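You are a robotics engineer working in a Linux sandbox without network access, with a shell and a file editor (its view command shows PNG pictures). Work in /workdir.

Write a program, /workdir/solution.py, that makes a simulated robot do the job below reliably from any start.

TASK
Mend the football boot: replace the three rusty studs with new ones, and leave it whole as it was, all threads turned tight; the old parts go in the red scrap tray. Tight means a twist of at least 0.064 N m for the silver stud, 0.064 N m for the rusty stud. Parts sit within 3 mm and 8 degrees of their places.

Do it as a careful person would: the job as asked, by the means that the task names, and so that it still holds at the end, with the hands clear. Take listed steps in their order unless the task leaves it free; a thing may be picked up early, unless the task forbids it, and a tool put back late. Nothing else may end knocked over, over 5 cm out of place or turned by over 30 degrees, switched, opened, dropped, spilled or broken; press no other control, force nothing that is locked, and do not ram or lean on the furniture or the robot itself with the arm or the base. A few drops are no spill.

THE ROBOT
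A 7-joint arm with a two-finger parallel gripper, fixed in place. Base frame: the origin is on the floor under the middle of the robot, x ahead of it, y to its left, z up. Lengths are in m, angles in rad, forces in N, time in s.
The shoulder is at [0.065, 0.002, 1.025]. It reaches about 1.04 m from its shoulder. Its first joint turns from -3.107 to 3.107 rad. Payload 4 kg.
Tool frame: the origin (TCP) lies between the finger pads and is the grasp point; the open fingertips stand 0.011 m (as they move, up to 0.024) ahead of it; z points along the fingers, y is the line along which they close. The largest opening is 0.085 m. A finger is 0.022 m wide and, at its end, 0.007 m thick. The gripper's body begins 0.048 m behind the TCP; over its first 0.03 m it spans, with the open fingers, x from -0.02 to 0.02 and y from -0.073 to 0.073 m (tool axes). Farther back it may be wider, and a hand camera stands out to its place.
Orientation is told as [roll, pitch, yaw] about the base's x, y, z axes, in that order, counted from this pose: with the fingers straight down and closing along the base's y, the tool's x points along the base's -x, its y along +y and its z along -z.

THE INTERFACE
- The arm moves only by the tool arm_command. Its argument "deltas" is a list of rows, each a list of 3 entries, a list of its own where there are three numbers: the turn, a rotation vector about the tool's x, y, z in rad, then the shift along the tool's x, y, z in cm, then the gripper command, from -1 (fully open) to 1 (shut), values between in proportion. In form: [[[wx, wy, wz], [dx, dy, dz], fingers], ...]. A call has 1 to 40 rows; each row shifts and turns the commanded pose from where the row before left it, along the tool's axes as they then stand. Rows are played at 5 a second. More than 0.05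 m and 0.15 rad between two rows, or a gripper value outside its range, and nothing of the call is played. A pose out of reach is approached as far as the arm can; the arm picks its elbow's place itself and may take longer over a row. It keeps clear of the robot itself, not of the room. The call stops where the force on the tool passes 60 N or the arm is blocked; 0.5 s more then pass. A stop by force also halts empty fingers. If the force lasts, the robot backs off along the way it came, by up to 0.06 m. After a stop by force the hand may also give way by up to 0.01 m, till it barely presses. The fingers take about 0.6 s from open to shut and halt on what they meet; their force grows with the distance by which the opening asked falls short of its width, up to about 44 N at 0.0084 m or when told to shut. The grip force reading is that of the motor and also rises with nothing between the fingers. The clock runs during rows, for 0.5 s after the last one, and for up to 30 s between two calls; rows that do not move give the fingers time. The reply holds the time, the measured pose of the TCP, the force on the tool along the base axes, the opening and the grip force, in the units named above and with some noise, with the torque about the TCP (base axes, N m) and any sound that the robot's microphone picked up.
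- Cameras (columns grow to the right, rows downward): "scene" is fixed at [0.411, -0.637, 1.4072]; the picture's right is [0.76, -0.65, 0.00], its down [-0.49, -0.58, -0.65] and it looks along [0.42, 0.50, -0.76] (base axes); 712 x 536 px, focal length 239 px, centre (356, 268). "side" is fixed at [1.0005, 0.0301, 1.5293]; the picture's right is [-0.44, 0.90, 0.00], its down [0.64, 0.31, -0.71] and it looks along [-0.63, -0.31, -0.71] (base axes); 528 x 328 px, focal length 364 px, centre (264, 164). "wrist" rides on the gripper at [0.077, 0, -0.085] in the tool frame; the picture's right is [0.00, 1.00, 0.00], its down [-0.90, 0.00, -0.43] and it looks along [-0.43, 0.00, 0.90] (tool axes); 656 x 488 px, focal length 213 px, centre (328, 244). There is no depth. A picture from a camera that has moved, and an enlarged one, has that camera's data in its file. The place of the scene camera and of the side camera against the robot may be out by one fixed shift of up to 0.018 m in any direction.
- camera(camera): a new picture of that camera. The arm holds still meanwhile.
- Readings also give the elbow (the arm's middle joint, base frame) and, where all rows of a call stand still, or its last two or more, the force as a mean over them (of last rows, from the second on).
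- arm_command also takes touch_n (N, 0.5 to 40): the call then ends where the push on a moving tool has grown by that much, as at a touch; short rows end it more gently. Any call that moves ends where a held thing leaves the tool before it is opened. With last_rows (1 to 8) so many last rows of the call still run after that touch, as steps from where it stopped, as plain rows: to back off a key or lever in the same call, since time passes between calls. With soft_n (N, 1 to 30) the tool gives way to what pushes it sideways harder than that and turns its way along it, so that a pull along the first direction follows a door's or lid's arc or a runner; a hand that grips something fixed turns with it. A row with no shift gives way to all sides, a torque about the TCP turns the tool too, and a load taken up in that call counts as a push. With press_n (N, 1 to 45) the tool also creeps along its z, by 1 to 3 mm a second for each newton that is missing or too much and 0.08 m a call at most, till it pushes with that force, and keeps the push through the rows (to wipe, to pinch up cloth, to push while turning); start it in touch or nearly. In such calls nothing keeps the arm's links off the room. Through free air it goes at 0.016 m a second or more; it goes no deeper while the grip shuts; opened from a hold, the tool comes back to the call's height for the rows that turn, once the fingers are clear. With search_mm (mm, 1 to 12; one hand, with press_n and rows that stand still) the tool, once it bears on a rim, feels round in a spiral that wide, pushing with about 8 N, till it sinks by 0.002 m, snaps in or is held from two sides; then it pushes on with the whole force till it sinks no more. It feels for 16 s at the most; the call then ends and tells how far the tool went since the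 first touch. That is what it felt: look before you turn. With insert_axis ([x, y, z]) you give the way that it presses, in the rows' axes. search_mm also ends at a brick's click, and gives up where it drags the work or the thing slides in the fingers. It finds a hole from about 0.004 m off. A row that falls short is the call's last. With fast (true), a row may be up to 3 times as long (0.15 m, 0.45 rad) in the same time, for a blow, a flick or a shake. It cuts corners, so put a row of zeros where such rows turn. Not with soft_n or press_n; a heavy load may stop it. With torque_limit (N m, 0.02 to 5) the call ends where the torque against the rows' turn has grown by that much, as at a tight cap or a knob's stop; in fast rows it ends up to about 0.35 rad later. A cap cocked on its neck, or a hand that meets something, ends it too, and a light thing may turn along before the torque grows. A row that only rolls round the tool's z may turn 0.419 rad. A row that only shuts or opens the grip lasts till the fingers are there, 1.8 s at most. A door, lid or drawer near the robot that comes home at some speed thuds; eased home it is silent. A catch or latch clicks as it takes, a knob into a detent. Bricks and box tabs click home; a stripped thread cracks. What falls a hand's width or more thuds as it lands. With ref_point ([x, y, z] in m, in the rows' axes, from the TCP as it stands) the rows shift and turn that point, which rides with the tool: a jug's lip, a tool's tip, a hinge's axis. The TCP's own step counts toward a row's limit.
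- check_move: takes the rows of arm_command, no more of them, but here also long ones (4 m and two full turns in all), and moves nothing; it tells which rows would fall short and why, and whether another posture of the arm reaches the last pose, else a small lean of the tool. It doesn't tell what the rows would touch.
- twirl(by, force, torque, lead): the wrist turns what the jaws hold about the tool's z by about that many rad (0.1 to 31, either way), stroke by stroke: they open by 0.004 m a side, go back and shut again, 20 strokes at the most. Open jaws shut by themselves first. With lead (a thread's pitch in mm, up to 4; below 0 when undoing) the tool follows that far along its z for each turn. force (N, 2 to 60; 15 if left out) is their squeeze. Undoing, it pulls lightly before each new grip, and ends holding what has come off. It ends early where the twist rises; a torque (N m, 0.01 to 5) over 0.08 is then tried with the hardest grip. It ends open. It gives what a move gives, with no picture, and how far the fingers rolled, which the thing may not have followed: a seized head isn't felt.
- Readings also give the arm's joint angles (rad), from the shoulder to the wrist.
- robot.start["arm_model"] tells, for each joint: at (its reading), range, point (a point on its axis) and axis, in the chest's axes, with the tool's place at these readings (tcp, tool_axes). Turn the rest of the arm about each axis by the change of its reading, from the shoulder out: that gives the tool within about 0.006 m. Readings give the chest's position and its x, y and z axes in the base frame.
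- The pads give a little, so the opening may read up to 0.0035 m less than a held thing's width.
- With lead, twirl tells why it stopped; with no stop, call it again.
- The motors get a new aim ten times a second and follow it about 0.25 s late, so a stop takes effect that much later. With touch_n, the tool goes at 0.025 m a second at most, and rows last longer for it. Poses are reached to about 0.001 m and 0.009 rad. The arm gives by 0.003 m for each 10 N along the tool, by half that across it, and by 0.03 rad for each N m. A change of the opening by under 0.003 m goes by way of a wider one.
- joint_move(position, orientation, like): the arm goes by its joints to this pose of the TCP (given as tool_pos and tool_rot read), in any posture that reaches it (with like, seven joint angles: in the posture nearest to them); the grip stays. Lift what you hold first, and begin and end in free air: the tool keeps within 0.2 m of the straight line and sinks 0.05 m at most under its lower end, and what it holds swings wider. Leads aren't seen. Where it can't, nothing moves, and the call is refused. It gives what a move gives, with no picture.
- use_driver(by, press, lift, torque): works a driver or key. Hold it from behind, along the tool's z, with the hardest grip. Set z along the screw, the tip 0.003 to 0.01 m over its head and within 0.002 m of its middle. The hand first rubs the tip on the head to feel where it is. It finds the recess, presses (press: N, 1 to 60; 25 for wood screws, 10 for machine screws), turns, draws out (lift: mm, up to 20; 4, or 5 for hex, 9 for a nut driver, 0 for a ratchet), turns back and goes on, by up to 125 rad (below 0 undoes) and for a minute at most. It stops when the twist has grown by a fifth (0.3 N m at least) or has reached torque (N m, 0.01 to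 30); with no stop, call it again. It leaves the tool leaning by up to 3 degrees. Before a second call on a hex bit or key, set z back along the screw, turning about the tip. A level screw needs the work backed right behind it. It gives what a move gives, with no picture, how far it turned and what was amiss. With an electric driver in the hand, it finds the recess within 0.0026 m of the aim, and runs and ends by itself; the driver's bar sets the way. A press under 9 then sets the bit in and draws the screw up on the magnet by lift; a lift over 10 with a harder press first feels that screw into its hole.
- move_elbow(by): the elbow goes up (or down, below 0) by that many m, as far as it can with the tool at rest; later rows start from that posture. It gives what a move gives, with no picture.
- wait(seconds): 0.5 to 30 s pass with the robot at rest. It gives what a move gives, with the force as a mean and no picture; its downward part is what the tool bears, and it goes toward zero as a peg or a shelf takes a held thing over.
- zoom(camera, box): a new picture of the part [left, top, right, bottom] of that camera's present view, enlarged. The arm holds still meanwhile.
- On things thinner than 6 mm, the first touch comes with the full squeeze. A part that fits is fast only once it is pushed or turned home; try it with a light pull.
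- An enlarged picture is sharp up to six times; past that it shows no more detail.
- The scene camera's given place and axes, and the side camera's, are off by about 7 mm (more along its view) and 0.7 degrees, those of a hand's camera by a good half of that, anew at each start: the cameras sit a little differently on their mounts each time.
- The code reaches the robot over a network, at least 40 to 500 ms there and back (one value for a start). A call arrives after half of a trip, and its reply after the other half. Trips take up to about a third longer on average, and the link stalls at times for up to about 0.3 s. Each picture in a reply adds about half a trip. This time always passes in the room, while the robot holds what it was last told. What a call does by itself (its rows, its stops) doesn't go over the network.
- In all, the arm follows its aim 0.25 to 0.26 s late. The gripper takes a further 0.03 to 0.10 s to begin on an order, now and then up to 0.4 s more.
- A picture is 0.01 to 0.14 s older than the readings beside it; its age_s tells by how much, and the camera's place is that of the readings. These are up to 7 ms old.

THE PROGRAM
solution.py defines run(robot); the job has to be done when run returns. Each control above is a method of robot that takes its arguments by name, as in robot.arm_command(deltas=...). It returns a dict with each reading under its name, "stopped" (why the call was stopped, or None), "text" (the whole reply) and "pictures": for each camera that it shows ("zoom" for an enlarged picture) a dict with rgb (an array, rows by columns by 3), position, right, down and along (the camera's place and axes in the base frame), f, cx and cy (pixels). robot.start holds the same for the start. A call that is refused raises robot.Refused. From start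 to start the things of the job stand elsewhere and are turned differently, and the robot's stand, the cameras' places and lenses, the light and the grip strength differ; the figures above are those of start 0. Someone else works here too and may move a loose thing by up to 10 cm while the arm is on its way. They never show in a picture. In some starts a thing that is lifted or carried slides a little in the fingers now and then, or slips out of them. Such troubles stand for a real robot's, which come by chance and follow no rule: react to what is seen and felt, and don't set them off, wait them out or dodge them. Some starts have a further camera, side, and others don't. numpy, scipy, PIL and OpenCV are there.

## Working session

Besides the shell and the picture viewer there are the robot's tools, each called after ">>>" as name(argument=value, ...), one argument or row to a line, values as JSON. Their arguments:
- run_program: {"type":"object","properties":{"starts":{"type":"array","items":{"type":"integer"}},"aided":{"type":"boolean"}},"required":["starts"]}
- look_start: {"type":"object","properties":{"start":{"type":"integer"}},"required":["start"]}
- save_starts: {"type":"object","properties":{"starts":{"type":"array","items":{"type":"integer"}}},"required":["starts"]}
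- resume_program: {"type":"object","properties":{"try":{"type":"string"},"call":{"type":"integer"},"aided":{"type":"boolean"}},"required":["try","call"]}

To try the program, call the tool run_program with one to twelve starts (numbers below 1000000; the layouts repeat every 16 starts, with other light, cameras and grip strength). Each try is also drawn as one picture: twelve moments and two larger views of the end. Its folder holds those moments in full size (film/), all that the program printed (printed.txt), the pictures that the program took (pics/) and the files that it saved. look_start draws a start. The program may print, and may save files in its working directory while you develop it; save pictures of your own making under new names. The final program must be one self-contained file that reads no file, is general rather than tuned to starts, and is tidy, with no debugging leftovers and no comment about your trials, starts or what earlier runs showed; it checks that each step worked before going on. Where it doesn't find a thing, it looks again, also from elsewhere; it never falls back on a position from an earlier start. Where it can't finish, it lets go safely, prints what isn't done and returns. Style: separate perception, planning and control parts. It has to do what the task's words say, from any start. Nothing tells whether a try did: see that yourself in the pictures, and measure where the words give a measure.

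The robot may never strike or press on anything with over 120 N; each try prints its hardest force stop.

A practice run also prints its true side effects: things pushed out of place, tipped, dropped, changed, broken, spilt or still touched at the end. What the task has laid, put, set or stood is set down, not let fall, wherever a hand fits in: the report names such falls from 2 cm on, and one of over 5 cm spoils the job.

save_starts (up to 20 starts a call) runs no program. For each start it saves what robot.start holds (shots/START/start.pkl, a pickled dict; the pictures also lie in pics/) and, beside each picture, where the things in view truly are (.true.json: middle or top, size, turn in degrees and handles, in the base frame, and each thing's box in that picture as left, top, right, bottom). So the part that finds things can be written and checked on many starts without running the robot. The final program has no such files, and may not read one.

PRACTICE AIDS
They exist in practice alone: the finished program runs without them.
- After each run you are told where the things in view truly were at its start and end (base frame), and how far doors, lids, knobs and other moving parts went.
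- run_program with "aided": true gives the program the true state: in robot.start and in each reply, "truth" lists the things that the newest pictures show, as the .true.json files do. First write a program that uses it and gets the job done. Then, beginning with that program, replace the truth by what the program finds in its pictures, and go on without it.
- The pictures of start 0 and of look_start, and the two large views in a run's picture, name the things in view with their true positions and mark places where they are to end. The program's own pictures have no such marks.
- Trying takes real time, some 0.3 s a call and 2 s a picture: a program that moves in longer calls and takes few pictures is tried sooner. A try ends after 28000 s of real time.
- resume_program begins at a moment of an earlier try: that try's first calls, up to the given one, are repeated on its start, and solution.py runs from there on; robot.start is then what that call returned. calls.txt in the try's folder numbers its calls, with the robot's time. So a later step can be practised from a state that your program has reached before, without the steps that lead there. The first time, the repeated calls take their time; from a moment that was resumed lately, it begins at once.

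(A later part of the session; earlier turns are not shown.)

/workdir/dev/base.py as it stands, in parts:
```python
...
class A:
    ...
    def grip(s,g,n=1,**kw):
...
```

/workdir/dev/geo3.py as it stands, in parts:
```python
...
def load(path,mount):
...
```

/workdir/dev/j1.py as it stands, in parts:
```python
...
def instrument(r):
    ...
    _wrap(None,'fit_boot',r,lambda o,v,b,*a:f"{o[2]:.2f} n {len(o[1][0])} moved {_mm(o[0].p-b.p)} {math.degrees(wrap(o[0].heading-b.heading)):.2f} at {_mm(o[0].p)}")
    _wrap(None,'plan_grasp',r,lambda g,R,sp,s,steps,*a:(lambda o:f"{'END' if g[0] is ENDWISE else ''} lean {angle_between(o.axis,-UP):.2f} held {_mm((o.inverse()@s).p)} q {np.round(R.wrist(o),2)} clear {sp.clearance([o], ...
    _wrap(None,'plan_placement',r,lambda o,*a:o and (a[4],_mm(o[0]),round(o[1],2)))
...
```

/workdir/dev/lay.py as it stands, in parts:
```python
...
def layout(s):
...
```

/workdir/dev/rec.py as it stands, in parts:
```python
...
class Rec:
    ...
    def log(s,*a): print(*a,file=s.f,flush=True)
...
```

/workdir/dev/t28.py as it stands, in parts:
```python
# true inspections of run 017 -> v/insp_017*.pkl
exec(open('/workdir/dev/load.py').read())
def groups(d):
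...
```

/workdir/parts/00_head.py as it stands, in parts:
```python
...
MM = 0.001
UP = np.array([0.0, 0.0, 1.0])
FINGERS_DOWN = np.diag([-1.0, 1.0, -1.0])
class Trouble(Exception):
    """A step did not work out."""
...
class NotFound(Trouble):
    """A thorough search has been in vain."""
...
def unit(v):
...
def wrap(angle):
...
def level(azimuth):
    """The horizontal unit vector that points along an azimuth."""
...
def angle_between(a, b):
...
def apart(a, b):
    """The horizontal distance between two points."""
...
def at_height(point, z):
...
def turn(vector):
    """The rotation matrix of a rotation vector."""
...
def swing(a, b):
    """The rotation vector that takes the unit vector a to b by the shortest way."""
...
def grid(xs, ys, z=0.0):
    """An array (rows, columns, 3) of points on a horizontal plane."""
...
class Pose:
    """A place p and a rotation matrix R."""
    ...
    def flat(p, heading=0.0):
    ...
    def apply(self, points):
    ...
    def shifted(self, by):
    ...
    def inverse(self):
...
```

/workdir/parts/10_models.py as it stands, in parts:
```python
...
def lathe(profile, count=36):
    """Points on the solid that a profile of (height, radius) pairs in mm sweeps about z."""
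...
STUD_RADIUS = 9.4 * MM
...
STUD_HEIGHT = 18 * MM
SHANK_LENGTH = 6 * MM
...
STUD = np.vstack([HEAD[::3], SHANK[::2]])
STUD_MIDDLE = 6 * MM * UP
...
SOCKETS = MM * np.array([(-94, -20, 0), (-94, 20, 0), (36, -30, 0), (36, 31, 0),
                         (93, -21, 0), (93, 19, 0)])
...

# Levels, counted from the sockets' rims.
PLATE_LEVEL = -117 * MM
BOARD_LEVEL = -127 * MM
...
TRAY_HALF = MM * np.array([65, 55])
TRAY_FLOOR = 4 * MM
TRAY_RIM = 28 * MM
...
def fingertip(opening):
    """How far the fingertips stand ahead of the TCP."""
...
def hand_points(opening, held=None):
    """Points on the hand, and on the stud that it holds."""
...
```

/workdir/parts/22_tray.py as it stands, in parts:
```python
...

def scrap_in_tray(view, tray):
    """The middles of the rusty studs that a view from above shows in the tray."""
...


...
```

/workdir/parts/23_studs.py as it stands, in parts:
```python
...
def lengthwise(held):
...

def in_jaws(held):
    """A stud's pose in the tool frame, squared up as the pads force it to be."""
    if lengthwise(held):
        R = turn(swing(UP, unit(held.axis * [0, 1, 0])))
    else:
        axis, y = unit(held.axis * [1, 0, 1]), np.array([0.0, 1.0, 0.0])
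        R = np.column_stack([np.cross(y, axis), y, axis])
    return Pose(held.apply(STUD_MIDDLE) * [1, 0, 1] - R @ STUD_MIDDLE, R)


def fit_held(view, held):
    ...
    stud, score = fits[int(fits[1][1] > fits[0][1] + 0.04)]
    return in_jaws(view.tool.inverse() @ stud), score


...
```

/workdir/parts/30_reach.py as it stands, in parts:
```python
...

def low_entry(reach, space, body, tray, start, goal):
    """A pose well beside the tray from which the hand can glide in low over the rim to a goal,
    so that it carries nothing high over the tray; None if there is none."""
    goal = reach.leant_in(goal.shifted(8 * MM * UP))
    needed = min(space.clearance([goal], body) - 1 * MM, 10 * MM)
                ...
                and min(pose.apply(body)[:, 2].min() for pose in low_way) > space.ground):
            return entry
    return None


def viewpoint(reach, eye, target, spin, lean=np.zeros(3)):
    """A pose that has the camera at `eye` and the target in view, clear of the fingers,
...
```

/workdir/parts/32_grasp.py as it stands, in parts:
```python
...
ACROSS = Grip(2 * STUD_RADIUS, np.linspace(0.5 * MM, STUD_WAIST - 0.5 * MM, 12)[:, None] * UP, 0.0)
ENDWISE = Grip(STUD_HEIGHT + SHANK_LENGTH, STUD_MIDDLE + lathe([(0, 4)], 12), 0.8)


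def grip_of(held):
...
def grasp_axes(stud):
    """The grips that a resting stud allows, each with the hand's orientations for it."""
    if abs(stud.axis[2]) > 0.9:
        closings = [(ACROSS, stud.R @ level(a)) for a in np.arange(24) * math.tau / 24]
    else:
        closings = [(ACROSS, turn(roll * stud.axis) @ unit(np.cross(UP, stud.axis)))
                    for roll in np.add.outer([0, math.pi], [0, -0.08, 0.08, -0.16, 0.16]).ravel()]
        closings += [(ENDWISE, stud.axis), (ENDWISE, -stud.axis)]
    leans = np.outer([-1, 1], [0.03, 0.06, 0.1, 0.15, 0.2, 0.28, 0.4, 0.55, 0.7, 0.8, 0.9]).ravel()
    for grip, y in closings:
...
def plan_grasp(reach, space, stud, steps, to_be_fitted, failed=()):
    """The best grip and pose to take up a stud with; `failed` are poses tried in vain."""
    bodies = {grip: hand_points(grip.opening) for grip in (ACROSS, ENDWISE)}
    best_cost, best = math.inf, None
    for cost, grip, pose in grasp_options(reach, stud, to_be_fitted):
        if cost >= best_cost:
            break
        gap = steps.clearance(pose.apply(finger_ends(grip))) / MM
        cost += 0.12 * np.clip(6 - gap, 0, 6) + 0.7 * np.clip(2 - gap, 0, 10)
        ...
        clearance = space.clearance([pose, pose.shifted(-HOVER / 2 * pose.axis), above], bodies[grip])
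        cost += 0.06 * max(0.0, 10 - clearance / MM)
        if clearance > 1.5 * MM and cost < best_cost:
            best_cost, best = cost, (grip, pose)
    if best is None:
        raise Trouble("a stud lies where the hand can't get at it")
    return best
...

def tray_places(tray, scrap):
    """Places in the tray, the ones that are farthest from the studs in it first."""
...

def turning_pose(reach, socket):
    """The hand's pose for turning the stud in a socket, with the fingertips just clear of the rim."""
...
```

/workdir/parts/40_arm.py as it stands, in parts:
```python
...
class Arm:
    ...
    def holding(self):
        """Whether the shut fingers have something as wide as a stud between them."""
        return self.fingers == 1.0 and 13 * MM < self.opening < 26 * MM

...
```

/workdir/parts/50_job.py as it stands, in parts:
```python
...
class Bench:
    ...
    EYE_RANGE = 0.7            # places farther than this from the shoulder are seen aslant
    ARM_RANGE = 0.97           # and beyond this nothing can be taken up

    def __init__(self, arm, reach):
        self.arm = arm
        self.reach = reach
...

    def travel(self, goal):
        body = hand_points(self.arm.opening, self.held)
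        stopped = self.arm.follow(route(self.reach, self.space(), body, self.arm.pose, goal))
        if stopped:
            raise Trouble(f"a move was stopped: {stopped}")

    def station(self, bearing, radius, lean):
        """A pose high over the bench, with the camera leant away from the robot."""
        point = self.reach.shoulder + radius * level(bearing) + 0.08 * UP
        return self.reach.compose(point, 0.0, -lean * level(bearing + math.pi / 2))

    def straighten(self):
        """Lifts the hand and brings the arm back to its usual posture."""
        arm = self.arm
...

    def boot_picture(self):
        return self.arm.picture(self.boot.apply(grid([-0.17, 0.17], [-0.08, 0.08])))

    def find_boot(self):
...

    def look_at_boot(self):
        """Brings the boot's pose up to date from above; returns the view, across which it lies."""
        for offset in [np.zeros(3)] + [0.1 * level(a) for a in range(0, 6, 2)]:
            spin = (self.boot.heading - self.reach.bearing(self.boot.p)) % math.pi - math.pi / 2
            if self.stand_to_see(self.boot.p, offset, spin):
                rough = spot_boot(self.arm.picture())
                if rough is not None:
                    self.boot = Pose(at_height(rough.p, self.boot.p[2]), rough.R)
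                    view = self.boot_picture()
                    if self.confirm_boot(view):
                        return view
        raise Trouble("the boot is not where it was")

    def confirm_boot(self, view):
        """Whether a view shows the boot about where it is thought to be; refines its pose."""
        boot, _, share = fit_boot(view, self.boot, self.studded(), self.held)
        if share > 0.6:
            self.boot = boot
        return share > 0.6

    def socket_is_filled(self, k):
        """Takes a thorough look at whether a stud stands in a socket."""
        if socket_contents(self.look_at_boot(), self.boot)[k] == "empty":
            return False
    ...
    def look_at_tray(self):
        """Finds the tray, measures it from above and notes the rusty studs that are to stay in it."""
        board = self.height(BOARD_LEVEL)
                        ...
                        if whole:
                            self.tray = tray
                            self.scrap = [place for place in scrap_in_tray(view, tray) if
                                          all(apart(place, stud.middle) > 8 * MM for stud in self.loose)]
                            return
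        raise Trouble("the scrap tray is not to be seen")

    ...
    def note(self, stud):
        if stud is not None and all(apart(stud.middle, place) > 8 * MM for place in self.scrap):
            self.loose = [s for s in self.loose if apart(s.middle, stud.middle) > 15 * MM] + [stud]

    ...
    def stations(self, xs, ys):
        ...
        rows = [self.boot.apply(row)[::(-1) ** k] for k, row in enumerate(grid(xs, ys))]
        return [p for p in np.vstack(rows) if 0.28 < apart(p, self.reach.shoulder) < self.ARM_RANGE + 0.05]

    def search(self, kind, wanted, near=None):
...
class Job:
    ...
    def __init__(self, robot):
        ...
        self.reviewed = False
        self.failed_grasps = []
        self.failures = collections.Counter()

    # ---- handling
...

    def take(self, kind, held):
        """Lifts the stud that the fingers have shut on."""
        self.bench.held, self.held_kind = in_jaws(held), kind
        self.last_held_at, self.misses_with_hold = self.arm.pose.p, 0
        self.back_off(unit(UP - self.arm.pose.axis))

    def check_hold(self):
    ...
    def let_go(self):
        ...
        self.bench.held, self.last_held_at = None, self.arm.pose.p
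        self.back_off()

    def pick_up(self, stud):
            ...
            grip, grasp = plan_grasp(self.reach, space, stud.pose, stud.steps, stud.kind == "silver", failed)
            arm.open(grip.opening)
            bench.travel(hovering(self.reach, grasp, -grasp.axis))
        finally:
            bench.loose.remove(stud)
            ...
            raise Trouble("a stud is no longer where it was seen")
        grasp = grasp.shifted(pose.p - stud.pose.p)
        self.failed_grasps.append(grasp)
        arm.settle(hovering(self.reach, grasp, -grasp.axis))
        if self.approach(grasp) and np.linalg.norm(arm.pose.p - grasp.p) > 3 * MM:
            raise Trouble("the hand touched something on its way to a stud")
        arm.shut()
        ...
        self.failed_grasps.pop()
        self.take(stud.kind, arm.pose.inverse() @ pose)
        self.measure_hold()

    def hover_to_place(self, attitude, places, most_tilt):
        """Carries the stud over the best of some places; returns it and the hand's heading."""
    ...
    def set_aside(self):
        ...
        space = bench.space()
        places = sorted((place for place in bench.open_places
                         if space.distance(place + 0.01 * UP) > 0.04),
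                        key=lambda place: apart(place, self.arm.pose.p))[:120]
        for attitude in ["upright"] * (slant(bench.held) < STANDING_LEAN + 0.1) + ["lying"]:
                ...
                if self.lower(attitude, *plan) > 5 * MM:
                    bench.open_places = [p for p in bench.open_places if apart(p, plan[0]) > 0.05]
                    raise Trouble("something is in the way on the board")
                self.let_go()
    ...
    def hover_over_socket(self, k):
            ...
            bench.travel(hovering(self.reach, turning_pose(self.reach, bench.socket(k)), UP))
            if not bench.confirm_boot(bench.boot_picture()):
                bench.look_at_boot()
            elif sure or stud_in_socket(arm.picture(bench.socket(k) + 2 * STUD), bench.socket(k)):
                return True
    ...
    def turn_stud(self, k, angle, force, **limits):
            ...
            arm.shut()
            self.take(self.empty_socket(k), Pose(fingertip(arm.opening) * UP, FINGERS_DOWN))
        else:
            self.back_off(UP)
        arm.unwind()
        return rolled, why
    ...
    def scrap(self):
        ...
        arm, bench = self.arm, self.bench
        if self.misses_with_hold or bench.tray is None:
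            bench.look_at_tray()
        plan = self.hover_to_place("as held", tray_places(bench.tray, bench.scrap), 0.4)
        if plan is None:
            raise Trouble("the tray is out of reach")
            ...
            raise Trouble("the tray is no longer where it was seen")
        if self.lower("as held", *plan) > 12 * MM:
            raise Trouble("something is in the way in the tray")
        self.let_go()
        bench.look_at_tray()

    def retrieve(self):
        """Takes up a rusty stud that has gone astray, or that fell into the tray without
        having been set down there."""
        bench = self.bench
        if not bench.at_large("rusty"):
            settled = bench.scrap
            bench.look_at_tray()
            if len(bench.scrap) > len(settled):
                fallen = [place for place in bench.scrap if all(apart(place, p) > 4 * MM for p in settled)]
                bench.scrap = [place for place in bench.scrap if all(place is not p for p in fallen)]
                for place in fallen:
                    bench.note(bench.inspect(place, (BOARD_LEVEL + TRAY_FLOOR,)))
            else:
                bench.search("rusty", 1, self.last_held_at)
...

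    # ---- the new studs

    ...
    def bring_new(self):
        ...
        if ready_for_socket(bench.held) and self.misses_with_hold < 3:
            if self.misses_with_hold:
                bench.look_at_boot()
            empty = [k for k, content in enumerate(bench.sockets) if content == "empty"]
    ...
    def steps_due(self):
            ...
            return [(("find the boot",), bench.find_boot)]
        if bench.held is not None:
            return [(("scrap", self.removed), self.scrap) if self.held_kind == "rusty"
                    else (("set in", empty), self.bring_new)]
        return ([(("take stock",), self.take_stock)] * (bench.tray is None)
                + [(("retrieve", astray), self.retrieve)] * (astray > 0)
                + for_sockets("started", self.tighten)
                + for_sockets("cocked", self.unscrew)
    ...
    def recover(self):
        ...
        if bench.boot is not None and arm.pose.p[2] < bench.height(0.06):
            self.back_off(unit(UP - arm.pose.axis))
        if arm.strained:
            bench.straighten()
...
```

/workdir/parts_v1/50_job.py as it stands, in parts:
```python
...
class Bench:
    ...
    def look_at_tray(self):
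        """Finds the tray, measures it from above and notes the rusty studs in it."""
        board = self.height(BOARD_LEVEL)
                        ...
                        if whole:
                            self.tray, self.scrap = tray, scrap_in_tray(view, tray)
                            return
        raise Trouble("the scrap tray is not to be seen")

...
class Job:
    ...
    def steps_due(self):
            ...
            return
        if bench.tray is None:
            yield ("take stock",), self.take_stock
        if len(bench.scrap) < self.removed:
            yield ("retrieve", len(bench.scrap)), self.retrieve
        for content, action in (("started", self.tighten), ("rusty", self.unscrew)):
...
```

```bash
cd /workdir; python3 - <<'EOF'
p='parts/50_job.py'; s=open(p).read()
def rep(a,b):
    global s
    assert s.count(a)==1,(s.count(a),a)
    s=s.replace(a,b)
rep('''    def travel(self, goal):
        body = hand_points(self.arm.opening, self.held)
        stopped = self.arm.follow(route(self.reach, self.space(), body, self.arm.pose, goal))
        if stopped:
            raise Trouble(f"a move was stopped: {stopped}")
''','''    def travel(self, goal):
        """Moves the hand round the obstacles to a goal.  A stud is carried slowly, and
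        into the tray from the side."""
        arm, space = self.arm, self.space()
        body = hand_points(arm.opening, self.held)
        stops = [arm.pose, goal]
        if self.held is not None and self.tray is not None and in_tray(self.tray, goal.p):
            stops[1:1] = low_entry(self.reach, space, body, self.tray, arm.pose, goal)
        path = [pose for a, b in zip(stops, stops[1:]) for pose in route(self.reach, space, body, a, b)]
        stopped = arm.follow(path, self.STRIDE if self.held is None else self.CARRYING_STRIDE)
        if stopped:
            raise Trouble(f"a move was stopped: {stopped}")
''')
rep('''    ARM_RANGE = 0.97           # and beyond this nothing can be taken up
''','''    ARM_RANGE = 0.97           # and beyond this nothing can be taken up
    STRIDE = 45 * MM
    CARRYING_STRIDE = 12 * MM
''')
rep('''    def boot_picture(self):
        return self.arm.picture(self.boot.apply(grid([-0.17, 0.17], [-0.08, 0.08])))
''','''    def boot_picture(self, boot=None):
        return self.arm.picture((boot or self.boot).apply(grid([-0.17, 0.17], [-0.08, 0.08])))
''')
a=s.index('    def look_at_boot(self)'); b=s.index('    def socket_is_filled')
s=s[:a]+'''    def look_at_boot(self):
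        """Brings the boot's pose up to date from above; returns the view, across which it lies."""
        for offset in [np.zeros(3)] + [0.1 * level(a) for a in range(0, 6, 2)]:
            spin = (self.boot.heading - self.reach.bearing(self.boot.p)) % math.pi - math.pi / 2
            if self.stand_to_see(self.boot.p, offset, spin):
                view = self.confirm_boot()
                if view is None and (rough := spot_boot(self.arm.picture())) is not None:
                    view = self.confirm_boot(Pose(at_height(rough.p, self.boot.p[2]), rough.R))
                if view is not None:
                    return view
        raise Trouble("the boot is not where it was")

    def confirm_boot(self, guess=None):
        """Measures the boot about where it was or is guessed to be; returns the view, or None
        if the boot isn't there."""
        view = self.boot_picture(guess)
        boot, _, share = fit_boot(view, guess or self.boot, self.studded(), self.held)
        if share < 0.6:
            return None
        self.boot = boot
        return view

'''+s[b:]
rep('''                            self.tray = tray
                            self.scrap = [place for place in scrap_in_tray(view, tray) if
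                                          all(apart(place, stud.middle) > 8 * MM for stud in self.loose)]
                            return
''','''                            self.tray, self.scrap = tray, scrap_in_tray(view, tray)
                            return
''')
rep('''        """Finds the tray, measures it from above and notes the rusty studs that are to stay in it."""''',
    '''        """Finds the tray, measures it from above and notes the rusty studs in it."""''')
rep('''        if stud is not None and all(apart(stud.middle, place) > 8 * MM for place in self.scrap):
''','''        if stud is not None and not (stud.kind == "rusty" and in_tray(self.tray, stud.middle)):
''')
rep('''        return [p for p in np.vstack(rows) if 0.28 < apart(p, self.reach.shoulder) < self.ARM_RANGE + 0.05]
''','''        return [p for p in np.vstack(rows) if 0.3 < apart(p, self.reach.shoulder) < self.ARM_RANGE + 0.05
                and abs(wrap(self.reach.bearing(p) - self.reach.bearing(self.boot.p))) < 1.2]
''')
rep('''        self.failed_grasps = []
''','''        self.failed_grasps = []
        self.blocked_places = []
''')
rep('''    def take(self, kind, held):
        """Lifts the stud that the fingers have shut on."""
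        self.bench.held, self.held_kind = in_jaws(held), kind
        self.last_held_at, self.misses_with_hold = self.arm.pose.p, 0
        self.back_off(unit(UP - self.arm.pose.axis))
''','''    def take(self, kind, held):
        """Notes that the fingers have shut on a stud."""
        self.bench.held, self.held_kind = in_jaws(held), kind
        self.last_held_at, self.misses_with_hold = self.arm.pose.p, 0
''')
rep('''            arm.open(grip.opening)
            bench.travel(hovering(self.reach, grasp, -grasp.axis))
''','''            self.failed_grasps.append(grasp)
            arm.open(grip.opening)
            bench.travel(hovering(self.reach, grasp, -grasp.axis))
''')
rep('''        grasp = grasp.shifted(pose.p - stud.pose.p)
        self.failed_grasps.append(grasp)
''','''        grasp = grasp.shifted(pose.p - stud.pose.p)
''')
rep('''        self.take(stud.kind, arm.pose.inverse() @ pose)
        self.measure_hold()
''','''        self.take(stud.kind, arm.pose.inverse() @ pose)
        self.back_off()
        self.measure_hold()
''')
rep('''        places = sorted((place for place in bench.open_places
                         if space.distance(place + 0.01 * UP) > 0.04),
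''','''        places = sorted((place for place in bench.open_places if space.distance(place + 0.01 * UP) > 0.04
                         and all(apart(place, other) > 0.05 for other in self.blocked_places)),
''')
rep('''                    bench.open_places = [p for p in bench.open_places if apart(p, plan[0]) > 0.05]
''','''                    self.blocked_places.append(plan[0])
''')
rep('''            if not bench.confirm_boot(bench.boot_picture()):
                bench.look_at_boot()
''','''            if not bench.confirm_boot():
                bench.look_at_boot()
''')
rep('''            self.take(self.empty_socket(k), Pose(fingertip(arm.opening) * UP, FINGERS_DOWN))
        else:
            self.back_off(UP)
''','''            self.take(self.empty_socket(k), Pose(fingertip(arm.opening) * UP, FINGERS_DOWN))
        self.back_off(UP)
''')
rep('''        plan = self.hover_to_place("as held", tray_places(bench.tray, bench.scrap), 0.4)
''','''        places = tray_places(bench.tray, bench.boot, bench.scrap + self.blocked_places)
        plan = self.hover_to_place("as held", places, 0.4)
''')
rep('''        if self.lower("as held", *plan) > 12 * MM:
''','''        if self.lower("as held", *plan) > 12 * MM:
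            self.blocked_places.append(plan[0])
''')
a=s.index('    def retrieve(self)'); b=s.index('    # ---- the new studs')
s=s[:a]+'''    def retrieve(self):
        """Takes up a rusty stud that has gone astray, unless it turns up in the tray."""
        bench = self.bench
        if not bench.at_large("rusty"):
            bench.look_at_tray()
            if len(bench.scrap) >= self.removed:
                return
            bench.search("rusty", 1, self.last_held_at)
        if not bench.at_large("rusty"):
            raise NotFound("a rusty stud is not to be found")
        self.pick_up(bench.at_large("rusty")[0])

'''+s[b:]
rep('''        if not bench.confirm_boot(bench.boot_picture()):
            raise''','''        if not bench.confirm_boot():
            raise''')
rep('''            self.back_off(unit(UP - arm.pose.axis))
''','''            self.back_off()
''')
open(p,'w').write(s)

p='parts/30_reach.py'; s=open(p).read()
rep('''    """A pose well beside the tray from which the hand can glide in low over the rim to a goal,
    so that it carries nothing high over the tray; None if there is none."""
''','''    """The stops, if any, that bring the hand down well beside the tray and then low over its
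    rim to a goal, so that nothing is carried high over it."""
''')
rep('''            return entry
    return None
''','''            return [entry]
    return []
''')
open(p,'w').write(s)

p='parts/22_tray.py'; s=open(p).read()
rep('''def scrap_in_tray(''','''def in_tray(tray, point):
    """Whether a point is in the tray or just over it."""
    local = tray.local(point)
    return bool((np.abs(local[:2]) < TRAY_HALF).all() and local[2] < 4 * TRAY_RIM)


def scrap_in_tray(''')
open(p,'w').write(s)

p='parts/32_grasp.py'; s=open(p).read()
a=s.index('def tray_places'); b=s.index('def turning_pose')
s=s[:a]+'''def tray_places(tray, boot, taken):
    """Places in the tray, the best first: away from those that are taken, and over the board,
    since a tray that juts out would tip."""
    def drawback(place):
        jut = abs(boot.local(place)[1] - BOARD_MIDDLE) - (BOARD_HALF_WIDTH - 20 * MM)
        room = min([apart(place, other) for other in taken] + [0.03])
        return apart(place, tray.p) / 4 + max(jut, 0.0) - 2 * room

    places = tray.apply(grid([-0.032, 0.0, 0.032], [0.0, -0.018, 0.018], TRAY_FLOOR))
    return sorted(places.reshape(-1, 3), key=drawback)


'''+s[b:]
open(p,'w').write(s)
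p='parts/10_models.py'; s=open(p).read()
rep('''# Levels, counted from the sockets' rims.
''','''# The board that the boot stands on, across the boot's frame, and the levels in that frame.
BOARD_MIDDLE = -20 * MM
BOARD_HALF_WIDTH = 150 * MM
''')
s=s.rstrip('\n')+'\n\n\n'
open(p,'w').write(s)
EOF
./mk.sh dev/rec.py dev/j1.py; cat v/t29.out; cat dev/fake.py | head -50; cat dev/lay.py | head -30
```

```text
2132 solution.py
exec(open('dev/load.py').read())
st=pickle.load(open('shots/13/start.pkl','rb')); R=Reach(st); print(R.shoulder,R.upper,R.fore,R.hand)
for s in (0,1,2,3):
    st=pickle.load(open(f'shots/{s}/start.pkl','rb')); R=Reach(st); print(R.shoulder,R.upper,R.fore,R.hand)
boot=Pose.flat([0.527,-0.498,0.881],np.radians(-135)); sp=Space(boot_blocks(boot,range(6)),0.784); body=hand_points(0.085); print(len(body))
cur=R.compose(np.array([.5,0,1.1]),0.)
for x,y in ((-250,-125),(-250,105),(50,105),(350,105),(350,-125),(50,-125)):
    c=boot.apply(np.array([x*MM,y*MM,BOARD_LEVEL])); t=time.time(); p=viewpoint(R,at_height(c,1.056),c,0.0)
    path=route(R,sp,body,cur,p); cur=p; print(p.p,R.split(p),R.wrist(p),len(path),time.time()-t)
import sys; sys.path.insert(0,'.')
from tr import *
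S0=np.array([(-94,-20),(-94,20),(36,-30),(36,31),(93,-21),(93,19)],float)/1000
def layout(s):
    T=truth(s)+truth((s+16)%32)
    T=list({(t['name'],tuple(t.get('centre',t.get('top')))):t for t in T}.values())
    on=[t for t in T if 'stud' in t['name'] and t['centre'][2]>0.87]
    a=np.radians(on[0]['yaw']); R=np.array([[np.cos(a),np.sin(a)],[-np.sin(a),np.cos(a)]])
    rust=np.array([t['centre'][:2] for t in on if 'rusty' in t['name']])
    c=rust.mean(0)-S0[2:5].mean(0)@R
    return T,c,a,R
if __name__=='__main__':
  for s in range(16):
    T,c,a,R=layout(s)
    f=lambda t:np.round(1000*R@(np.array(t.get('centre',t.get('top')))[:2]-c[:2])).astype(int).tolist()
    o=f"{s} boot {c.round(3)} yaw {np.degrees(a):.0f} sh {f(dict(top=[0.06,0]))} "
    for t in T:
        if t['name']=='scrap tray': o+=f"tray {f(t)} "
        if t['name']=='boot kit board': o+=f"board {f(t)} "
    for t in T:
        if 'stud' in t['name'] and t['centre'][2]<0.87: o+=f" {f(t)}z{t['centre'][2]}t{t['tilt']}r{np.hypot(t['centre'][0]-0.06,t['centre'][1]):.2f}"
    print(o)
```

```bash
cd /workdir; python3 - <<'EOF'
def rep(a,b):
    global s
    assert s.count(a)==1,(s.count(a),a)
    s=s.replace(a,b)
p='parts/30_reach.py'; s=open(p).read()
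a=s.index('def low_entry('); b=s.index('def viewpoint(')
s=s[:a]+'''def route_into_tray(reach, space, body, tray, start, goal):
    """A route that comes down well beside the tray and then goes in low over its rim."""
    over = reach.leant_in(goal.shifted(8 * MM * UP))
    needed = min(space.clearance([over], body) - 1 * MM, 10 * MM)
    ring = [over.shifted(radius * level(a)) for radius in np.arange(0.1, 0.31, 0.04)
            for a in np.arange(24) * math.tau / 24]
    ring.sort(key=lambda pose: apart(pose.p, start.p) - 0.3 * apart(pose.p, reach.shoulder))
    for beside in map(reach.leant_in, ring):
        high_way = tray.local(np.linspace(start.p, beside.p, 20))
        if (np.abs(high_way[:, :2]) - TRAY_HALF).max(axis=1).min() < 0.04 or not reach.allows(beside):
            continue
        low_way = reach.glide(beside, over, 0.012)
        descent = reach.glide(reach.raised(beside, start.p[2]), beside)
        if (space.clearance(descent + low_way, body) > needed
                and min(pose.apply(body)[:, 2].min() for pose in low_way) > space.ground):
            return route(reach, space, body, start, beside) + low_way + [goal]
    return route(reach, space, body, start, goal)


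'''+s[b:]
open(p,'w').write(s)
p='parts/50_job.py'; s=open(p).read()
a=s.index('    def travel(self'); b=s.index('    def station(self')
s=s[:a]+'''    def travel(self, goal):
        """Moves the hand round the obstacles to a goal; slowly, if it carries a stud."""
        arm = self.arm
        setting = self.reach, self.space(), hand_points(arm.opening, self.held)
        if self.held is not None and in_tray(self.tray, goal.p):
            path = route_into_tray(*setting, self.tray, arm.pose, goal)
        else:
            path = route(*setting, arm.pose, goal)
        stopped = arm.follow(path, self.STRIDE if self.held is None else self.CARRYING_STRIDE)
        if stopped:
            raise Trouble(f"a move was stopped: {stopped}")

'''+s[b:]
rep('''        if self.misses_with_hold or bench.tray is None:
''','''        if self.misses_with_hold:
''')
rep('''        if bench.held is not None:
            return [(("scrap"''','''        if bench.tray is None:
            return [(("take stock",), self.take_stock)]
        if bench.held is not None:
            return [(("scrap"''')
rep('''        return ([(("take stock",), self.take_stock)] * (bench.tray is None)
                + [(("retrieve", astray), self.retrieve)] * (astray > 0)
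''','''        return ([(("retrieve", astray), self.retrieve)] * (astray > 0)
''')
open(p,'w').write(s)
EOF
cat > dev/t30.py <<'EOF'
__name__='x'
exec(open('/workdir/dev/load.py').read())
from lay import layout
st=pickle.load(open('shots/13/start.pkl','rb'))
def scene(s):
    T,c,a,_=layout(s); R=Reach(pickle.load(open(f'shots/{s}/start.pkl','rb')))
    boot=Pose.flat(at_height(c,0.881),a); t=[t for t in T if t['name']=='scrap tray'][0]
    tray=Pose.flat(at_height(t['top'],0.754),math.radians(t['yaw']))
    loose=[np.array(t['centre']) for t in T if 'stud' in t['name'] and t['centre'][2]<0.87]
    return R,boot,tray,loose
def trays():
  for s in range(16):
    R,boot,tray,loose=scene(s); scrap=[]; o=f'{s:2d} '
    held=in_jaws(Pose(0.0235*UP,FINGERS_DOWN)); body=hand_points(0.018,held)
    for k in (2,3,4):
        sp=Space(boot_blocks(boot,[j for j in range(6) if j not in range(2,k+1)])+tray_blocks(tray)+[stud_block(p,.011) for p in loose+scrap],0.784)
        start=hovering(R,turning_pose(R,boot.apply(SOCKETS[k])),UP); t0=time.time()
        pl=plan_placement(R,sp,start,held,'as held',tray_places(tray,boot,scrap),0.4)
        goal=hovering(R,resting_pose(R,held,'as held',pl[1],pl[0]),UP); path=route_into_tray(R,sp,body,tray,start,goal)
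        P=subdivide(start,path,0.012); S=np.array([(p@held).apply(STUD_MIDDLE) for p in P]); L=tray.local(S); out=(np.abs(L[:,:2])-TRAY_HALF).max(axis=1)
        high=L[:,2]>0.065; B=boot.local(S); j=np.flatnonzero(high)[-1]
        o+=f"| at {np.round(tray.local(pl[0])[:2]/MM).astype(int)} rows {len(P)} high {high.sum()} gap {out[high].min()/MM:.0f} down {np.round(B[j,:2]/MM).astype(int)} clr {sp.clearance(P,body)/MM:.0f} ok {int(all(R.allows(p,1) for p in P))} {time.time()-t0:.1f}s "
        scrap.append(pl[0]+0.012*UP)
    print(o)
if len(sys.argv)>1: globals()[sys.argv[1]]()
EOF
python3 dev/t30.py trays; cat v/t29.out
```

```text
 0 | at [0 0] rows 60 high 35 gap 99 down [-100  139] clr 16 ok 1 1.9s | at [-32   0] rows 71 high 30 gap 139 down [-76 198] clr 16 ok 1 2.7s | at [32  0] rows 86 high 53 gap 141 down [-94 212] clr 12 ok 1 4.1s 
 1 | at [0 0] rows 63 high 29 gap 160 down [-30 110] clr 11 ok 1 1.3s | at [-32   0] rows 65 high 29 gap 139 down [-75 193] clr 16 ok 1 2.5s | at [32  0] rows 71 high 45 gap 115 down [-113  171] clr 16 ok 1 4.3s 
 2 | at [0 0] rows 62 high 29 gap 160 down [-30 110] clr 11 ok 1 1.2s | at [32  0] rows 62 high 37 gap 112 down [-113  172] clr 15 ok 1 3.1s | at [-32   0] rows 85 high 49 gap 139 down [-75 195] clr 16 ok 1 2.7s 
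 3 | at [0 0] rows 58 high 26 gap 160 down [-30 110] clr 11 ok 1 1.1s | at [-32   0] rows 76 high 41 gap 136 down [-76 193] clr 16 ok 1 2.2s | at [32  0] rows 69 high 43 gap 117 down [-114  171] clr 16 ok 1 3.4s 
 4 | at [0 0] rows 60 high 35 gap 99 down [-100  139] clr 16 ok 1 1.6s | at [-32   0] rows 71 high 30 gap 139 down [-76 198] clr 16 ok 1 2.2s | at [32  0] rows 86 high 53 gap 141 down [-94 212] clr 12 ok 1 3.5s 
 5 | at [0 0] rows 66 high 32 gap 126 down [-71 164] clr 16 ok 1 1.6s | at [32  0] rows 63 high 37 gap 114 down [-113  171] clr 16 ok 1 2.8s | at [-32   0] rows 86 high 49 gap 141 down [-75 192] clr 16 ok 1 2.6s 
 6 | at [0 0] rows 58 high 26 gap 160 down [-30 110] clr 11 ok 1 1.2s | at [-32   0] rows 76 high 41 gap 135 down [-75 193] clr 16 ok 1 2.5s | at [32  0] rows 69 high 43 gap 117 down [-113  171] clr 16 ok 1 4.0s 
 7 | at [0 0] rows 60 high 35 gap 99 down [-100  139] clr 16 ok 1 1.8s | at [-32   0] rows 71 high 30 gap 139 down [-76 198] clr 16 ok 1 2.5s | at [32  0] rows 86 high 53 gap 141 down [-94 212] clr 12 ok 1 4.0s 
 8 | at [0 0] rows 59 high 26 gap 160 down [-30 110] clr 11 ok 1 1.2s | at [-32   0] rows 64 high 28 gap 138 down [-76 196] clr 16 ok 1 2.4s | at [32  0] rows 72 high 47 gap 117 down [-114  173] clr 14 ok 1 3.8s 
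 9 | at [0 0] rows 60 high 35 gap 99 down [-100  139] clr 16 ok 1 1.7s | at [-32   0] rows 71 high 30 gap 139 down [-76 198] clr 16 ok 1 2.3s | at [32  0] rows 86 high 53 gap 141 down [-94 212] clr 12 ok 1 3.7s 
10 | at [0 0] rows 65 high 32 gap 125 down [-71 169] clr 15 ok 1 1.8s | at [-32   0] rows 65 high 30 gap 139 down [-75 199] clr 16 ok 1 2.4s | at [32  0] rows 88 high 55 gap 141 down [-93 213] clr 12 ok 1 4.0s 
11 | at [0 0] rows 58 high 26 gap 160 down [-30 111] clr 11 ok 1 1.4s | at [-32   0] rows 63 high 28 gap 137 down [-75 197] clr 16 ok 1 2.5s | at [32  0] rows 70 high 45 gap 115 down [-114  174] clr 13 ok 1 3.7s 
12 | at [0 0] rows 55 high 30 gap 32 down [-136   83] clr 14 ok 1 3.0s | at [32  0] rows 26 high 24 gap -38 down [ 70 129] clr 16 ok 1 5.2s | at [-32   0] rows 59 high 37 gap 37 down [226 130] clr 16 ok 1 3.5s 
13 | at [0 0] rows 68 high 35 gap 129 down [-72 171] clr 12 ok 1 1.7s | at [-32   0] rows 71 high 31 gap 141 down [-76 201] clr 15 ok 1 2.7s | at [32  0] rows 71 high 53 gap 93 down [-178  161] clr 16 ok 1 4.3s 
14 | at [0 0] rows 56 high 32 gap 98 down [-100  139] clr 16 ok 1 1.8s | at [-32   0] rows 63 high 29 gap 138 down [-76 198] clr 16 ok 1 2.7s | at [32  0] rows 86 high 53 gap 141 down [-94 212] clr 10 ok 1 4.9s 
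15 | at [0 0] rows 55 high 26 gap 160 down [-30 110] clr 11 ok 1 1.6s | at [-32   0] rows 75 high 41 gap 135 down [-75 194] clr 16 ok 1 2.7s | at [32  0] rows 69 high 43 gap 115 down [-113  172] clr 15 ok 1 4.5s 
```

```bash
cd /workdir; python3 - <<'EOF'
def rep(a,b):
    global s
    assert s.count(a)==1,(s.count(a),a)
    s=s.replace(a,b)
p='parts/30_reach.py'; s=open(p).read()
a=s.index('def route_into_tray('); b=s.index('def viewpoint(')
s=s[:a]+'''def route_into_tray(reach, space, body, tray, start, goal):
    """A route that comes down well beside the tray and then goes in low over its rim."""
    def drawback(pose):
        high_way = tray.local(np.linspace(start.p, pose.p, 20)[1:])
        gap = (np.abs(high_way[:, :2]) - TRAY_HALF).max(axis=1).min()
        return (apart(pose.p, start.p) + 0.3 * abs(apart(pose.p, reach.shoulder) - 0.8)
                + 10 * max(0.0, 0.05 - gap))

    over = reach.leant_in(goal.shifted(8 * MM * UP))
    needed = min(space.clearance([over], body) - 1 * MM, 10 * MM)
    ring = [over.shifted(radius * level(a)) for radius in np.arange(0.1, 0.31, 0.04)
            for a in np.arange(24) * math.tau / 24]
    for beside in map(reach.leant_in, sorted(ring, key=drawback)):
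        if reach.allows(beside) and space.clearance([beside], body) > needed:
            low_way = reach.glide(beside, over, 0.012)
            descent = reach.glide(reach.raised(beside, start.p[2]), beside)
            if (all(space.clearance([pose], body) > needed for pose in descent + low_way)
                    and min(pose.apply(body)[:, 2].min() for pose in low_way) > space.ground):
                return route(reach, space, body, start, beside) + low_way + [goal]
    return route(reach, space, body, start, goal)


'''+s[b:]
open(p,'w').write(s)
EOF
python3 dev/t30.py trays | cut -c1-260; cat v/t29.out
```

```text
 0 | at [0 0] rows 60 high 35 gap 99 down [-100  139] clr 16 ok 1 1.0s | at [-32   0] rows 62 high 29 gap 114 down [-104  169] clr 16 ok 1 2.5s | at [32  0] rows 86 high 53 gap 141 down [-94 212] clr 12 ok 1 2.8s 
 1 | at [0 0] rows 63 high 29 gap 160 down [-30 110] clr 11 ok 1 0.6s | at [-32   0] rows 65 high 29 gap 139 down [-75 193] clr 16 ok 1 2.2s | at [32  0] rows 71 high 45 gap 115 down [-113  171] clr 16 ok 1 2.7s 
 2 | at [0 0] rows 62 high 29 gap 160 down [-30 110] clr 11 ok 1 0.6s | at [32  0] rows 62 high 37 gap 112 down [-113  172] clr 15 ok 1 2.3s | at [-32   0] rows 85 high 49 gap 139 down [-75 195] clr 16 ok 1 1.9s 
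 3 | at [0 0] rows 58 high 26 gap 160 down [-30 110] clr 11 ok 1 0.5s | at [-32   0] rows 76 high 41 gap 136 down [-76 193] clr 16 ok 1 1.9s | at [32  0] rows 69 high 43 gap 117 down [-114  171] clr 16 ok 1 2.7s 
 4 | at [0 0] rows 60 high 35 gap 99 down [-100  139] clr 16 ok 1 0.9s | at [-32   0] rows 62 high 29 gap 114 down [-104  169] clr 16 ok 1 2.4s | at [32  0] rows 86 high 53 gap 141 down [-94 212] clr 12 ok 1 3.1s 
 5 | at [0 0] rows 66 high 32 gap 126 down [-71 164] clr 16 ok 1 1.0s | at [32  0] rows 63 high 37 gap 114 down [-113  171] clr 16 ok 1 2.5s | at [-32   0] rows 86 high 49 gap 141 down [-75 192] clr 16 ok 1 2.5s 
 6 | at [0 0] rows 58 high 26 gap 160 down [-30 110] clr 11 ok 1 0.7s | at [-32   0] rows 76 high 41 gap 135 down [-75 193] clr 16 ok 1 2.4s | at [32  0] rows 69 high 43 gap 117 down [-113  171] clr 16 ok 1 3.1s 
 7 | at [0 0] rows 60 high 35 gap 99 down [-100  139] clr 16 ok 1 0.8s | at [-32   0] rows 62 high 29 gap 114 down [-104  169] clr 16 ok 1 3.2s | at [32  0] rows 86 high 53 gap 141 down [-94 212] clr 12 ok 1 3.6s 
 8 | at [0 0] rows 59 high 26 gap 160 down [-30 110] clr 11 ok 1 0.8s | at [-32   0] rows 64 high 28 gap 138 down [-76 196] clr 16 ok 1 2.7s | at [32  0] rows 72 high 47 gap 117 down [-114  173] clr 14 ok 1 3.2s 
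 9 | at [0 0] rows 60 high 35 gap 99 down [-100  139] clr 16 ok 1 0.9s | at [-32   0] rows 62 high 29 gap 114 down [-104  169] clr 16 ok 1 2.7s | at [32  0] rows 86 high 53 gap 141 down [-94 212] clr 12 ok 1 3.4s 
10 | at [0 0] rows 65 high 32 gap 125 down [-71 169] clr 15 ok 1 1.1s | at [-32   0] rows 63 high 30 gap 114 down [-103  169] clr 16 ok 1 2.7s | at [32  0] rows 88 high 55 gap 141 down [-93 213] clr 12 ok 1 3.5s 
11 | at [0 0] rows 58 high 26 gap 160 down [-30 111] clr 11 ok 1 0.8s | at [-32   0] rows 63 high 28 gap 137 down [-75 197] clr 16 ok 1 3.0s | at [32  0] rows 70 high 45 gap 115 down [-114  174] clr 13 ok 1 3.4s 
12 | at [0 0] rows 67 high 34 gap 71 down [263  -1] clr 10 ok 1 2.6s | at [32  0] rows 72 high 44 gap 18 down [360  51] clr 15 ok 1 5.0s | at [-32   0] rows 65 high 37 gap 59 down [296  52] clr 10 ok 1 3.7s 
13 | at [0 0] rows 68 high 35 gap 129 down [-72 171] clr 12 ok 1 1.6s | at [-32   0] rows 63 high 30 gap 117 down [-104  171] clr 11 ok 1 2.6s | at [32  0] rows 65 high 51 gap 67 down [-188  121] clr 16 ok 1 3.3s 
14 | at [0 0] rows 56 high 32 gap 98 down [-100  139] clr 16 ok 1 0.9s | at [-32   0] rows 62 high 29 gap 114 down [-104  169] clr 16 ok 1 2.8s | at [32  0] rows 86 high 53 gap 141 down [-94 212] clr 10 ok 1 3.2s 
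15 | at [0 0] rows 55 high 26 gap 160 down [-30 110] clr 11 ok 1 0.7s | at [-32   0] rows 75 high 41 gap 135 down [-75 194] clr 16 ok 1 2.6s | at [32  0] rows 69 high 43 gap 115 down [-113  172] clr 15 ok 1 3.2s 
```

```bash
cd /workdir; sed -i 's/for radius in np.arange(0.1, 0.31, 0.04)/for radius in (0.1, 0.14, 0.18, 0.22)/' parts/30_reach.py; python3 dev/t30.py trays | cut -c1-260 | sed -n '1p;2p;13p;14p'; cat >> dev/t30.py <<'EOF'
class NoSteps:
    def clearance(s,p): return math.inf
def under():
  for s in map(int,sys.argv[2:]):
    R,boot,tray,loose=scene(s); sp=Space(boot_blocks(boot,range(6))+tray_blocks(tray),0.784); rng=np.random.default_rng(0)
    start=viewpoint(R,at_height(boot.p,1.056),boot.p,0.0); print('layout',s,'r',round(apart(boot.p,R.shoulder),2))
    for y in (55,45,35,25,-25,-35,-45,-55):
        o=f'{y:4d} '
        for x in (-125,-90,-50,-10,30,70,110):
            place=boot.apply(np.array([x*MM,y*MM,PLATE_LEVEL]))
            if sp.distance(place+0.012*UP)<0.008: o+='   #    '; continue
            st=tilted_stud(place,math.pi/2,rng.uniform(0,math.tau)); st=st.shifted((place[2]-st.apply(STUD)[:,2].min())*UP)
            try: g,p=plan_grasp(R,sp,st,NoSteps(),False)
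            except Trouble: o+='   -    '; continue
            h=hovering(R,p,-p.axis); r=''
            for a,b,body in ((start,h,hand_points(g.opening)),(h,start,hand_points(g.width,p.inverse()@st))):
                try:
                    P=subdivide(a,route(R,sp,body,a,b),0.01); r+='.' if all(R.allows(q,1) for q in P) and sp.clearance(P,body)>0 else 'a' if sp.clearance(P,body)>0 else 'C'
                except Trouble: r+='X'
            o+=f"{'E' if g is ENDWISE else ' '}{angle_between(p.axis,-UP):.2f}{r} "
        print(o,flush=True)
if len(sys.argv)>1 and sys.argv[1]=='under': under()
EOF
sed -i 's/^if len(sys.argv)>1: globals()\[sys.argv\[1\]\]()/if sys.argv[1]=="trays": trays()/' dev/t30.py; time python3 dev/t30.py under 4 13; cat v/t29.out
```

```text
 0 | at [0 0] rows 60 high 35 gap 99 down [-100  139] clr 16 ok 1 0.9s | at [-32   0] rows 54 high 29 gap 90 down [-133  139] clr 14 ok 1 2.7s | at [32  0] rows 61 high 47 gap 67 down [-188  118] clr 16 ok 1 2.8s 
 1 | at [0 0] rows 58 high 32 gap 99 down [-100  136] clr 16 ok 1 0.6s | at [-32   0] rows 65 high 39 gap 88 down [-132  136] clr 16 ok 1 2.3s | at [32  0] rows 71 high 45 gap 115 down [-113  171] clr 16 ok 1 2.8s 
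12 | at [0 0] rows 54 high 33 gap 42 down [-174   72] clr 16 ok 1 1.1s | at [32  0] rows 60 high 39 gap 15 down [283  72] clr 14 ok 1 2.0s | at [-32   0] rows 59 high 37 gap 37 down [226 130] clr 16 ok 1 2.0s 
13 | at [0 0] rows 53 high 35 gap 77 down [-166  142] clr 16 ok 1 0.7s | at [-32   0] rows 67 high 49 gap 79 down [-199  142] clr 16 ok 1 1.7s | at [32  0] rows 65 high 51 gap 67 down [-188  121] clr 16 ok 1 2.0s 
layout 4 r 0.63
  55    -       -       -       -       -       -     0.90.. 
  45    -       -       -       -       -       -       -    
  35    #       #       #       #       -       -       -    
  25    #       #       #       #       -       -       -    
 -25    #       #       #       #       -       -       -    
 -35    #       #       #       #       -       -       -    
Still running in the background as job /tmp/bash_jobs.1000/d342407f83b5 (pid 6009).
```

```bash
cd /workdir; kill -- -$(cat /tmp/bash_jobs.1000/d342407f83b5/pid); cat v/t29.out; ps aux | grep t29 | head -3; grep -E "^70[2-7] " runs/017_start53/log.txt | cut -c1-140; grep -h -A3 "plan_grasp END" runs/01[5-7]*/log.txt | head -0; python3 - <<'EOF'
import glob,re,collections
C=collections.Counter()
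for f in glob.glob('/workdir/runs/01[5-7]*/log.txt'):
    L=open(f).read().split('\n'); kind=None
    for l in L:
        if '= plan_grasp' in l: kind='END' if 'END' in l else 'across'; n=0
        elif kind and "{'deltas': 2}" in l:
            w=float(re.search(r' w ([\d.]+)',l)[1])
            if w<0.028: C[kind,round(w*2000)/2]+=1; kind=None
print(sorted(C.items()))
EOF
```

```text
agent     5806  0.0  0.0   7696  3236 ?        S    02:01   0:00 timeout 3000 python3 dev/t29.py
agent     6040  0.0  0.0   4320  2648 ?        S    02:19   0:00 grep t29
702 arm_command {'deltas': 1} t 1993.3 [0.292, -0.3904, 0.9395] [0.002, 0.0, 2.098] w 0.0302 F [0.3, -0.8, -0.4] q [-1.005, 0.443, 0.044, 1.
703 arm_command {'touch_n': 3.0, 'deltas': 9} t 1995.9 [0.2907, -0.3896, 0.9068] [0.002, -0.002, 2.098] w 0.0302 F [-1.0, 0.4, 0.2] q [-1.00
704 arm_command {'deltas': 2} t 1997.2 [0.2907, -0.3896, 0.907] [0.002, -0.001, 2.089] w 0.0199 F [-0.8, 0.0, -0.4] q [-1.005, 0.483, 0.049,
705 arm_command {'deltas': 5} t 1999.0 [0.2903, -0.3893, 0.9386] [0.002, -0.001, 2.089] w 0.0199 F [0.8, -0.4, -0.8] q [-1.002, 0.442, 0.054
706 zoom measure_hold {'camera': 'wrist', 'box': [270.4, 252.313, 382.862, 335.974]}
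707 arm_command {'deltas': 10} t 2003.9 [0.1422, -0.4271, 0.8111] [-0.001, 0.049, 1.829] w 0.0199 F [-0.5, 0.3, 0.6] q [-1.309, 0.592, 0.112
[(('END', 24.0), 3), (('across', 17.5), 3), (('across', 18.0), 25), (('across', 18.5), 66), (('across', 19.0), 40), (('across', 19.5), 1), (('across', 20.0), 1)]
```

```bash
cd /workdir; python3 - <<'EOF'
def rep(a,b):
    global s
    assert s.count(a)==1,(s.count(a),a)
    s=s.replace(a,b)
p='parts/32_grasp.py'; s=open(p).read()
rep('''ENDWISE = Grip(STUD_HEIGHT + SHANK_LENGTH, STUD_MIDDLE + lathe([(0, 4)], 12), 0.8)
''','''ENDWISE = Grip(STUD_HEIGHT + SHANK_LENGTH, STUD_MIDDLE + lathe([(0, 4)], 12), 0.8)
ASKEW = Grip(26 * MM, ENDWISE.core, 5.0)
''')
rep('''    if abs(stud.axis[2]) > 0.9:
        closings = [(ACROSS, stud.R @ level(a)) for a in np.arange(24) * math.tau / 24]
    else:
''','''    all_round = [level(a) for a in np.arange(24) * math.tau / 24]
    if abs(stud.axis[2]) > 0.9:
        closings = [(ACROSS, stud.R @ y) for y in all_round]
    else:
''')
rep('''        closings += [(ENDWISE, stud.axis), (ENDWISE, -stud.axis)]
''','''        closings += [(ENDWISE, stud.axis), (ENDWISE, -stud.axis)] + [(ASKEW, y) for y in all_round]
''')
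rep('''    bodies = {grip: hand_points(grip.opening) for grip in (ACROSS, ENDWISE)}
    best_cost, best = math.inf, None
    for cost, grip, pose in grasp_options(reach, stud, to_be_fitted):
        if cost >= best_cost:
            break
''','''    bodies = {grip: hand_points(grip.opening) for grip in (ACROSS, ENDWISE, ASKEW)}
    best_cost, best, hopeless = math.inf, None, set()
    for cost, grip, pose in grasp_options(reach, stud, to_be_fitted):
        if cost >= best_cost:
            break
        if pose.R.tobytes() in hopeless:
            continue
''')
rep('''        cost += 0.06 * max(0.0, 10 - clearance / MM)
        if clearance > 1.5 * MM and cost < best_cost:
''','''        cost += 0.06 * max(0.0, 10 - clearance / MM)
        if clearance < -6 * MM:
            hopeless.add(pose.R.tobytes())
        elif clearance > 1.5 * MM and cost < best_cost:
''')
open(p,'w').write(s)
p='parts/23_studs.py'; s=open(p).read()
rep('''def in_jaws(held):
    """A stud's pose in the tool frame, squared up as the pads force it to be."""
    if lengthwise(held):
        R = turn(swing(UP, unit(held.axis * [0, 1, 0])))
    else:
        axis, y = unit(held.axis * [1, 0, 1]), np.array([0.0, 1.0, 0.0])
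        R = np.column_stack([np.cross(y, axis), y, axis])
''','''def in_jaws(held, opening):
    """A stud's pose in the tool frame, squared up as the pads force it to be.  One that
    keeps them farther apart than its head is wide counts as held lengthwise."""
    y = np.array([0.0, 1.0, 0.0])
    if opening > 2 * STUD_RADIUS + 0.9 * MM:
        R = turn(swing(UP, math.copysign(1, held.axis[1]) * y))
    else:
        axis = unit(held.axis * [1, 0, 1] + 1e-6 * UP)
        R = np.column_stack([np.cross(y, axis), y, axis])
''')
rep('''    return in_jaws(view.tool.inverse() @ stud), score''','''    return in_jaws(view.tool.inverse() @ stud, 2 * STUD_RADIUS), score''')
open(p,'w').write(s)
p='parts/50_job.py'; s=open(p).read()
rep('''in_jaws(held), kind''','''in_jaws(held, self.arm.opening), kind''')
open(p,'w').write(s)
p='parts/40_arm.py'; s=open(p).read()
rep('''13 * MM < self.opening < 26 * MM''','''13 * MM < self.opening < 28 * MM''')
open(p,'w').write(s)
EOF
sed -i 's/in_jaws(Pose(0.0235\*UP,FINGERS_DOWN))/in_jaws(Pose(0.0235*UP,FINGERS_DOWN),0.018)/; s/{'"'"'E'"'"' if g is ENDWISE else '"'"' '"'"'}/{'"'"'E'"'"' if g is ENDWISE else '"'"'A'"'"' if g is ASKEW else '"'"' '"'"'}/; s/for x in (-125,-90,-50,-10,30,70,110)/for x in (-90,-30,40,100)/' dev/t30.py; sed -i "s/'END' if g\[0\] is ENDWISE else ''/'END' if g[0] is ENDWISE else 'ASKEW' if g[0] is ASKEW else ''/" dev/j1.py; time timeout 550 python3 dev/t30.py under 4; cat v/t29.out
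```

```text
layout 4 r 0.63
  55    -       -       -       -    
  45    -       -       -       -    
  35    #       #       -       -    
  25    #       #       -       -    
 -25    #       #       -     0.90.. 
 -35    #       #       -    E0.55.. 
 -45    -       -       -     0.40.. 
 -55 A0.40.. E0.20.. A0.20.. E0.28.. 
real	3m4.878s
user	3m0.463s
sys	0m0.409s
```

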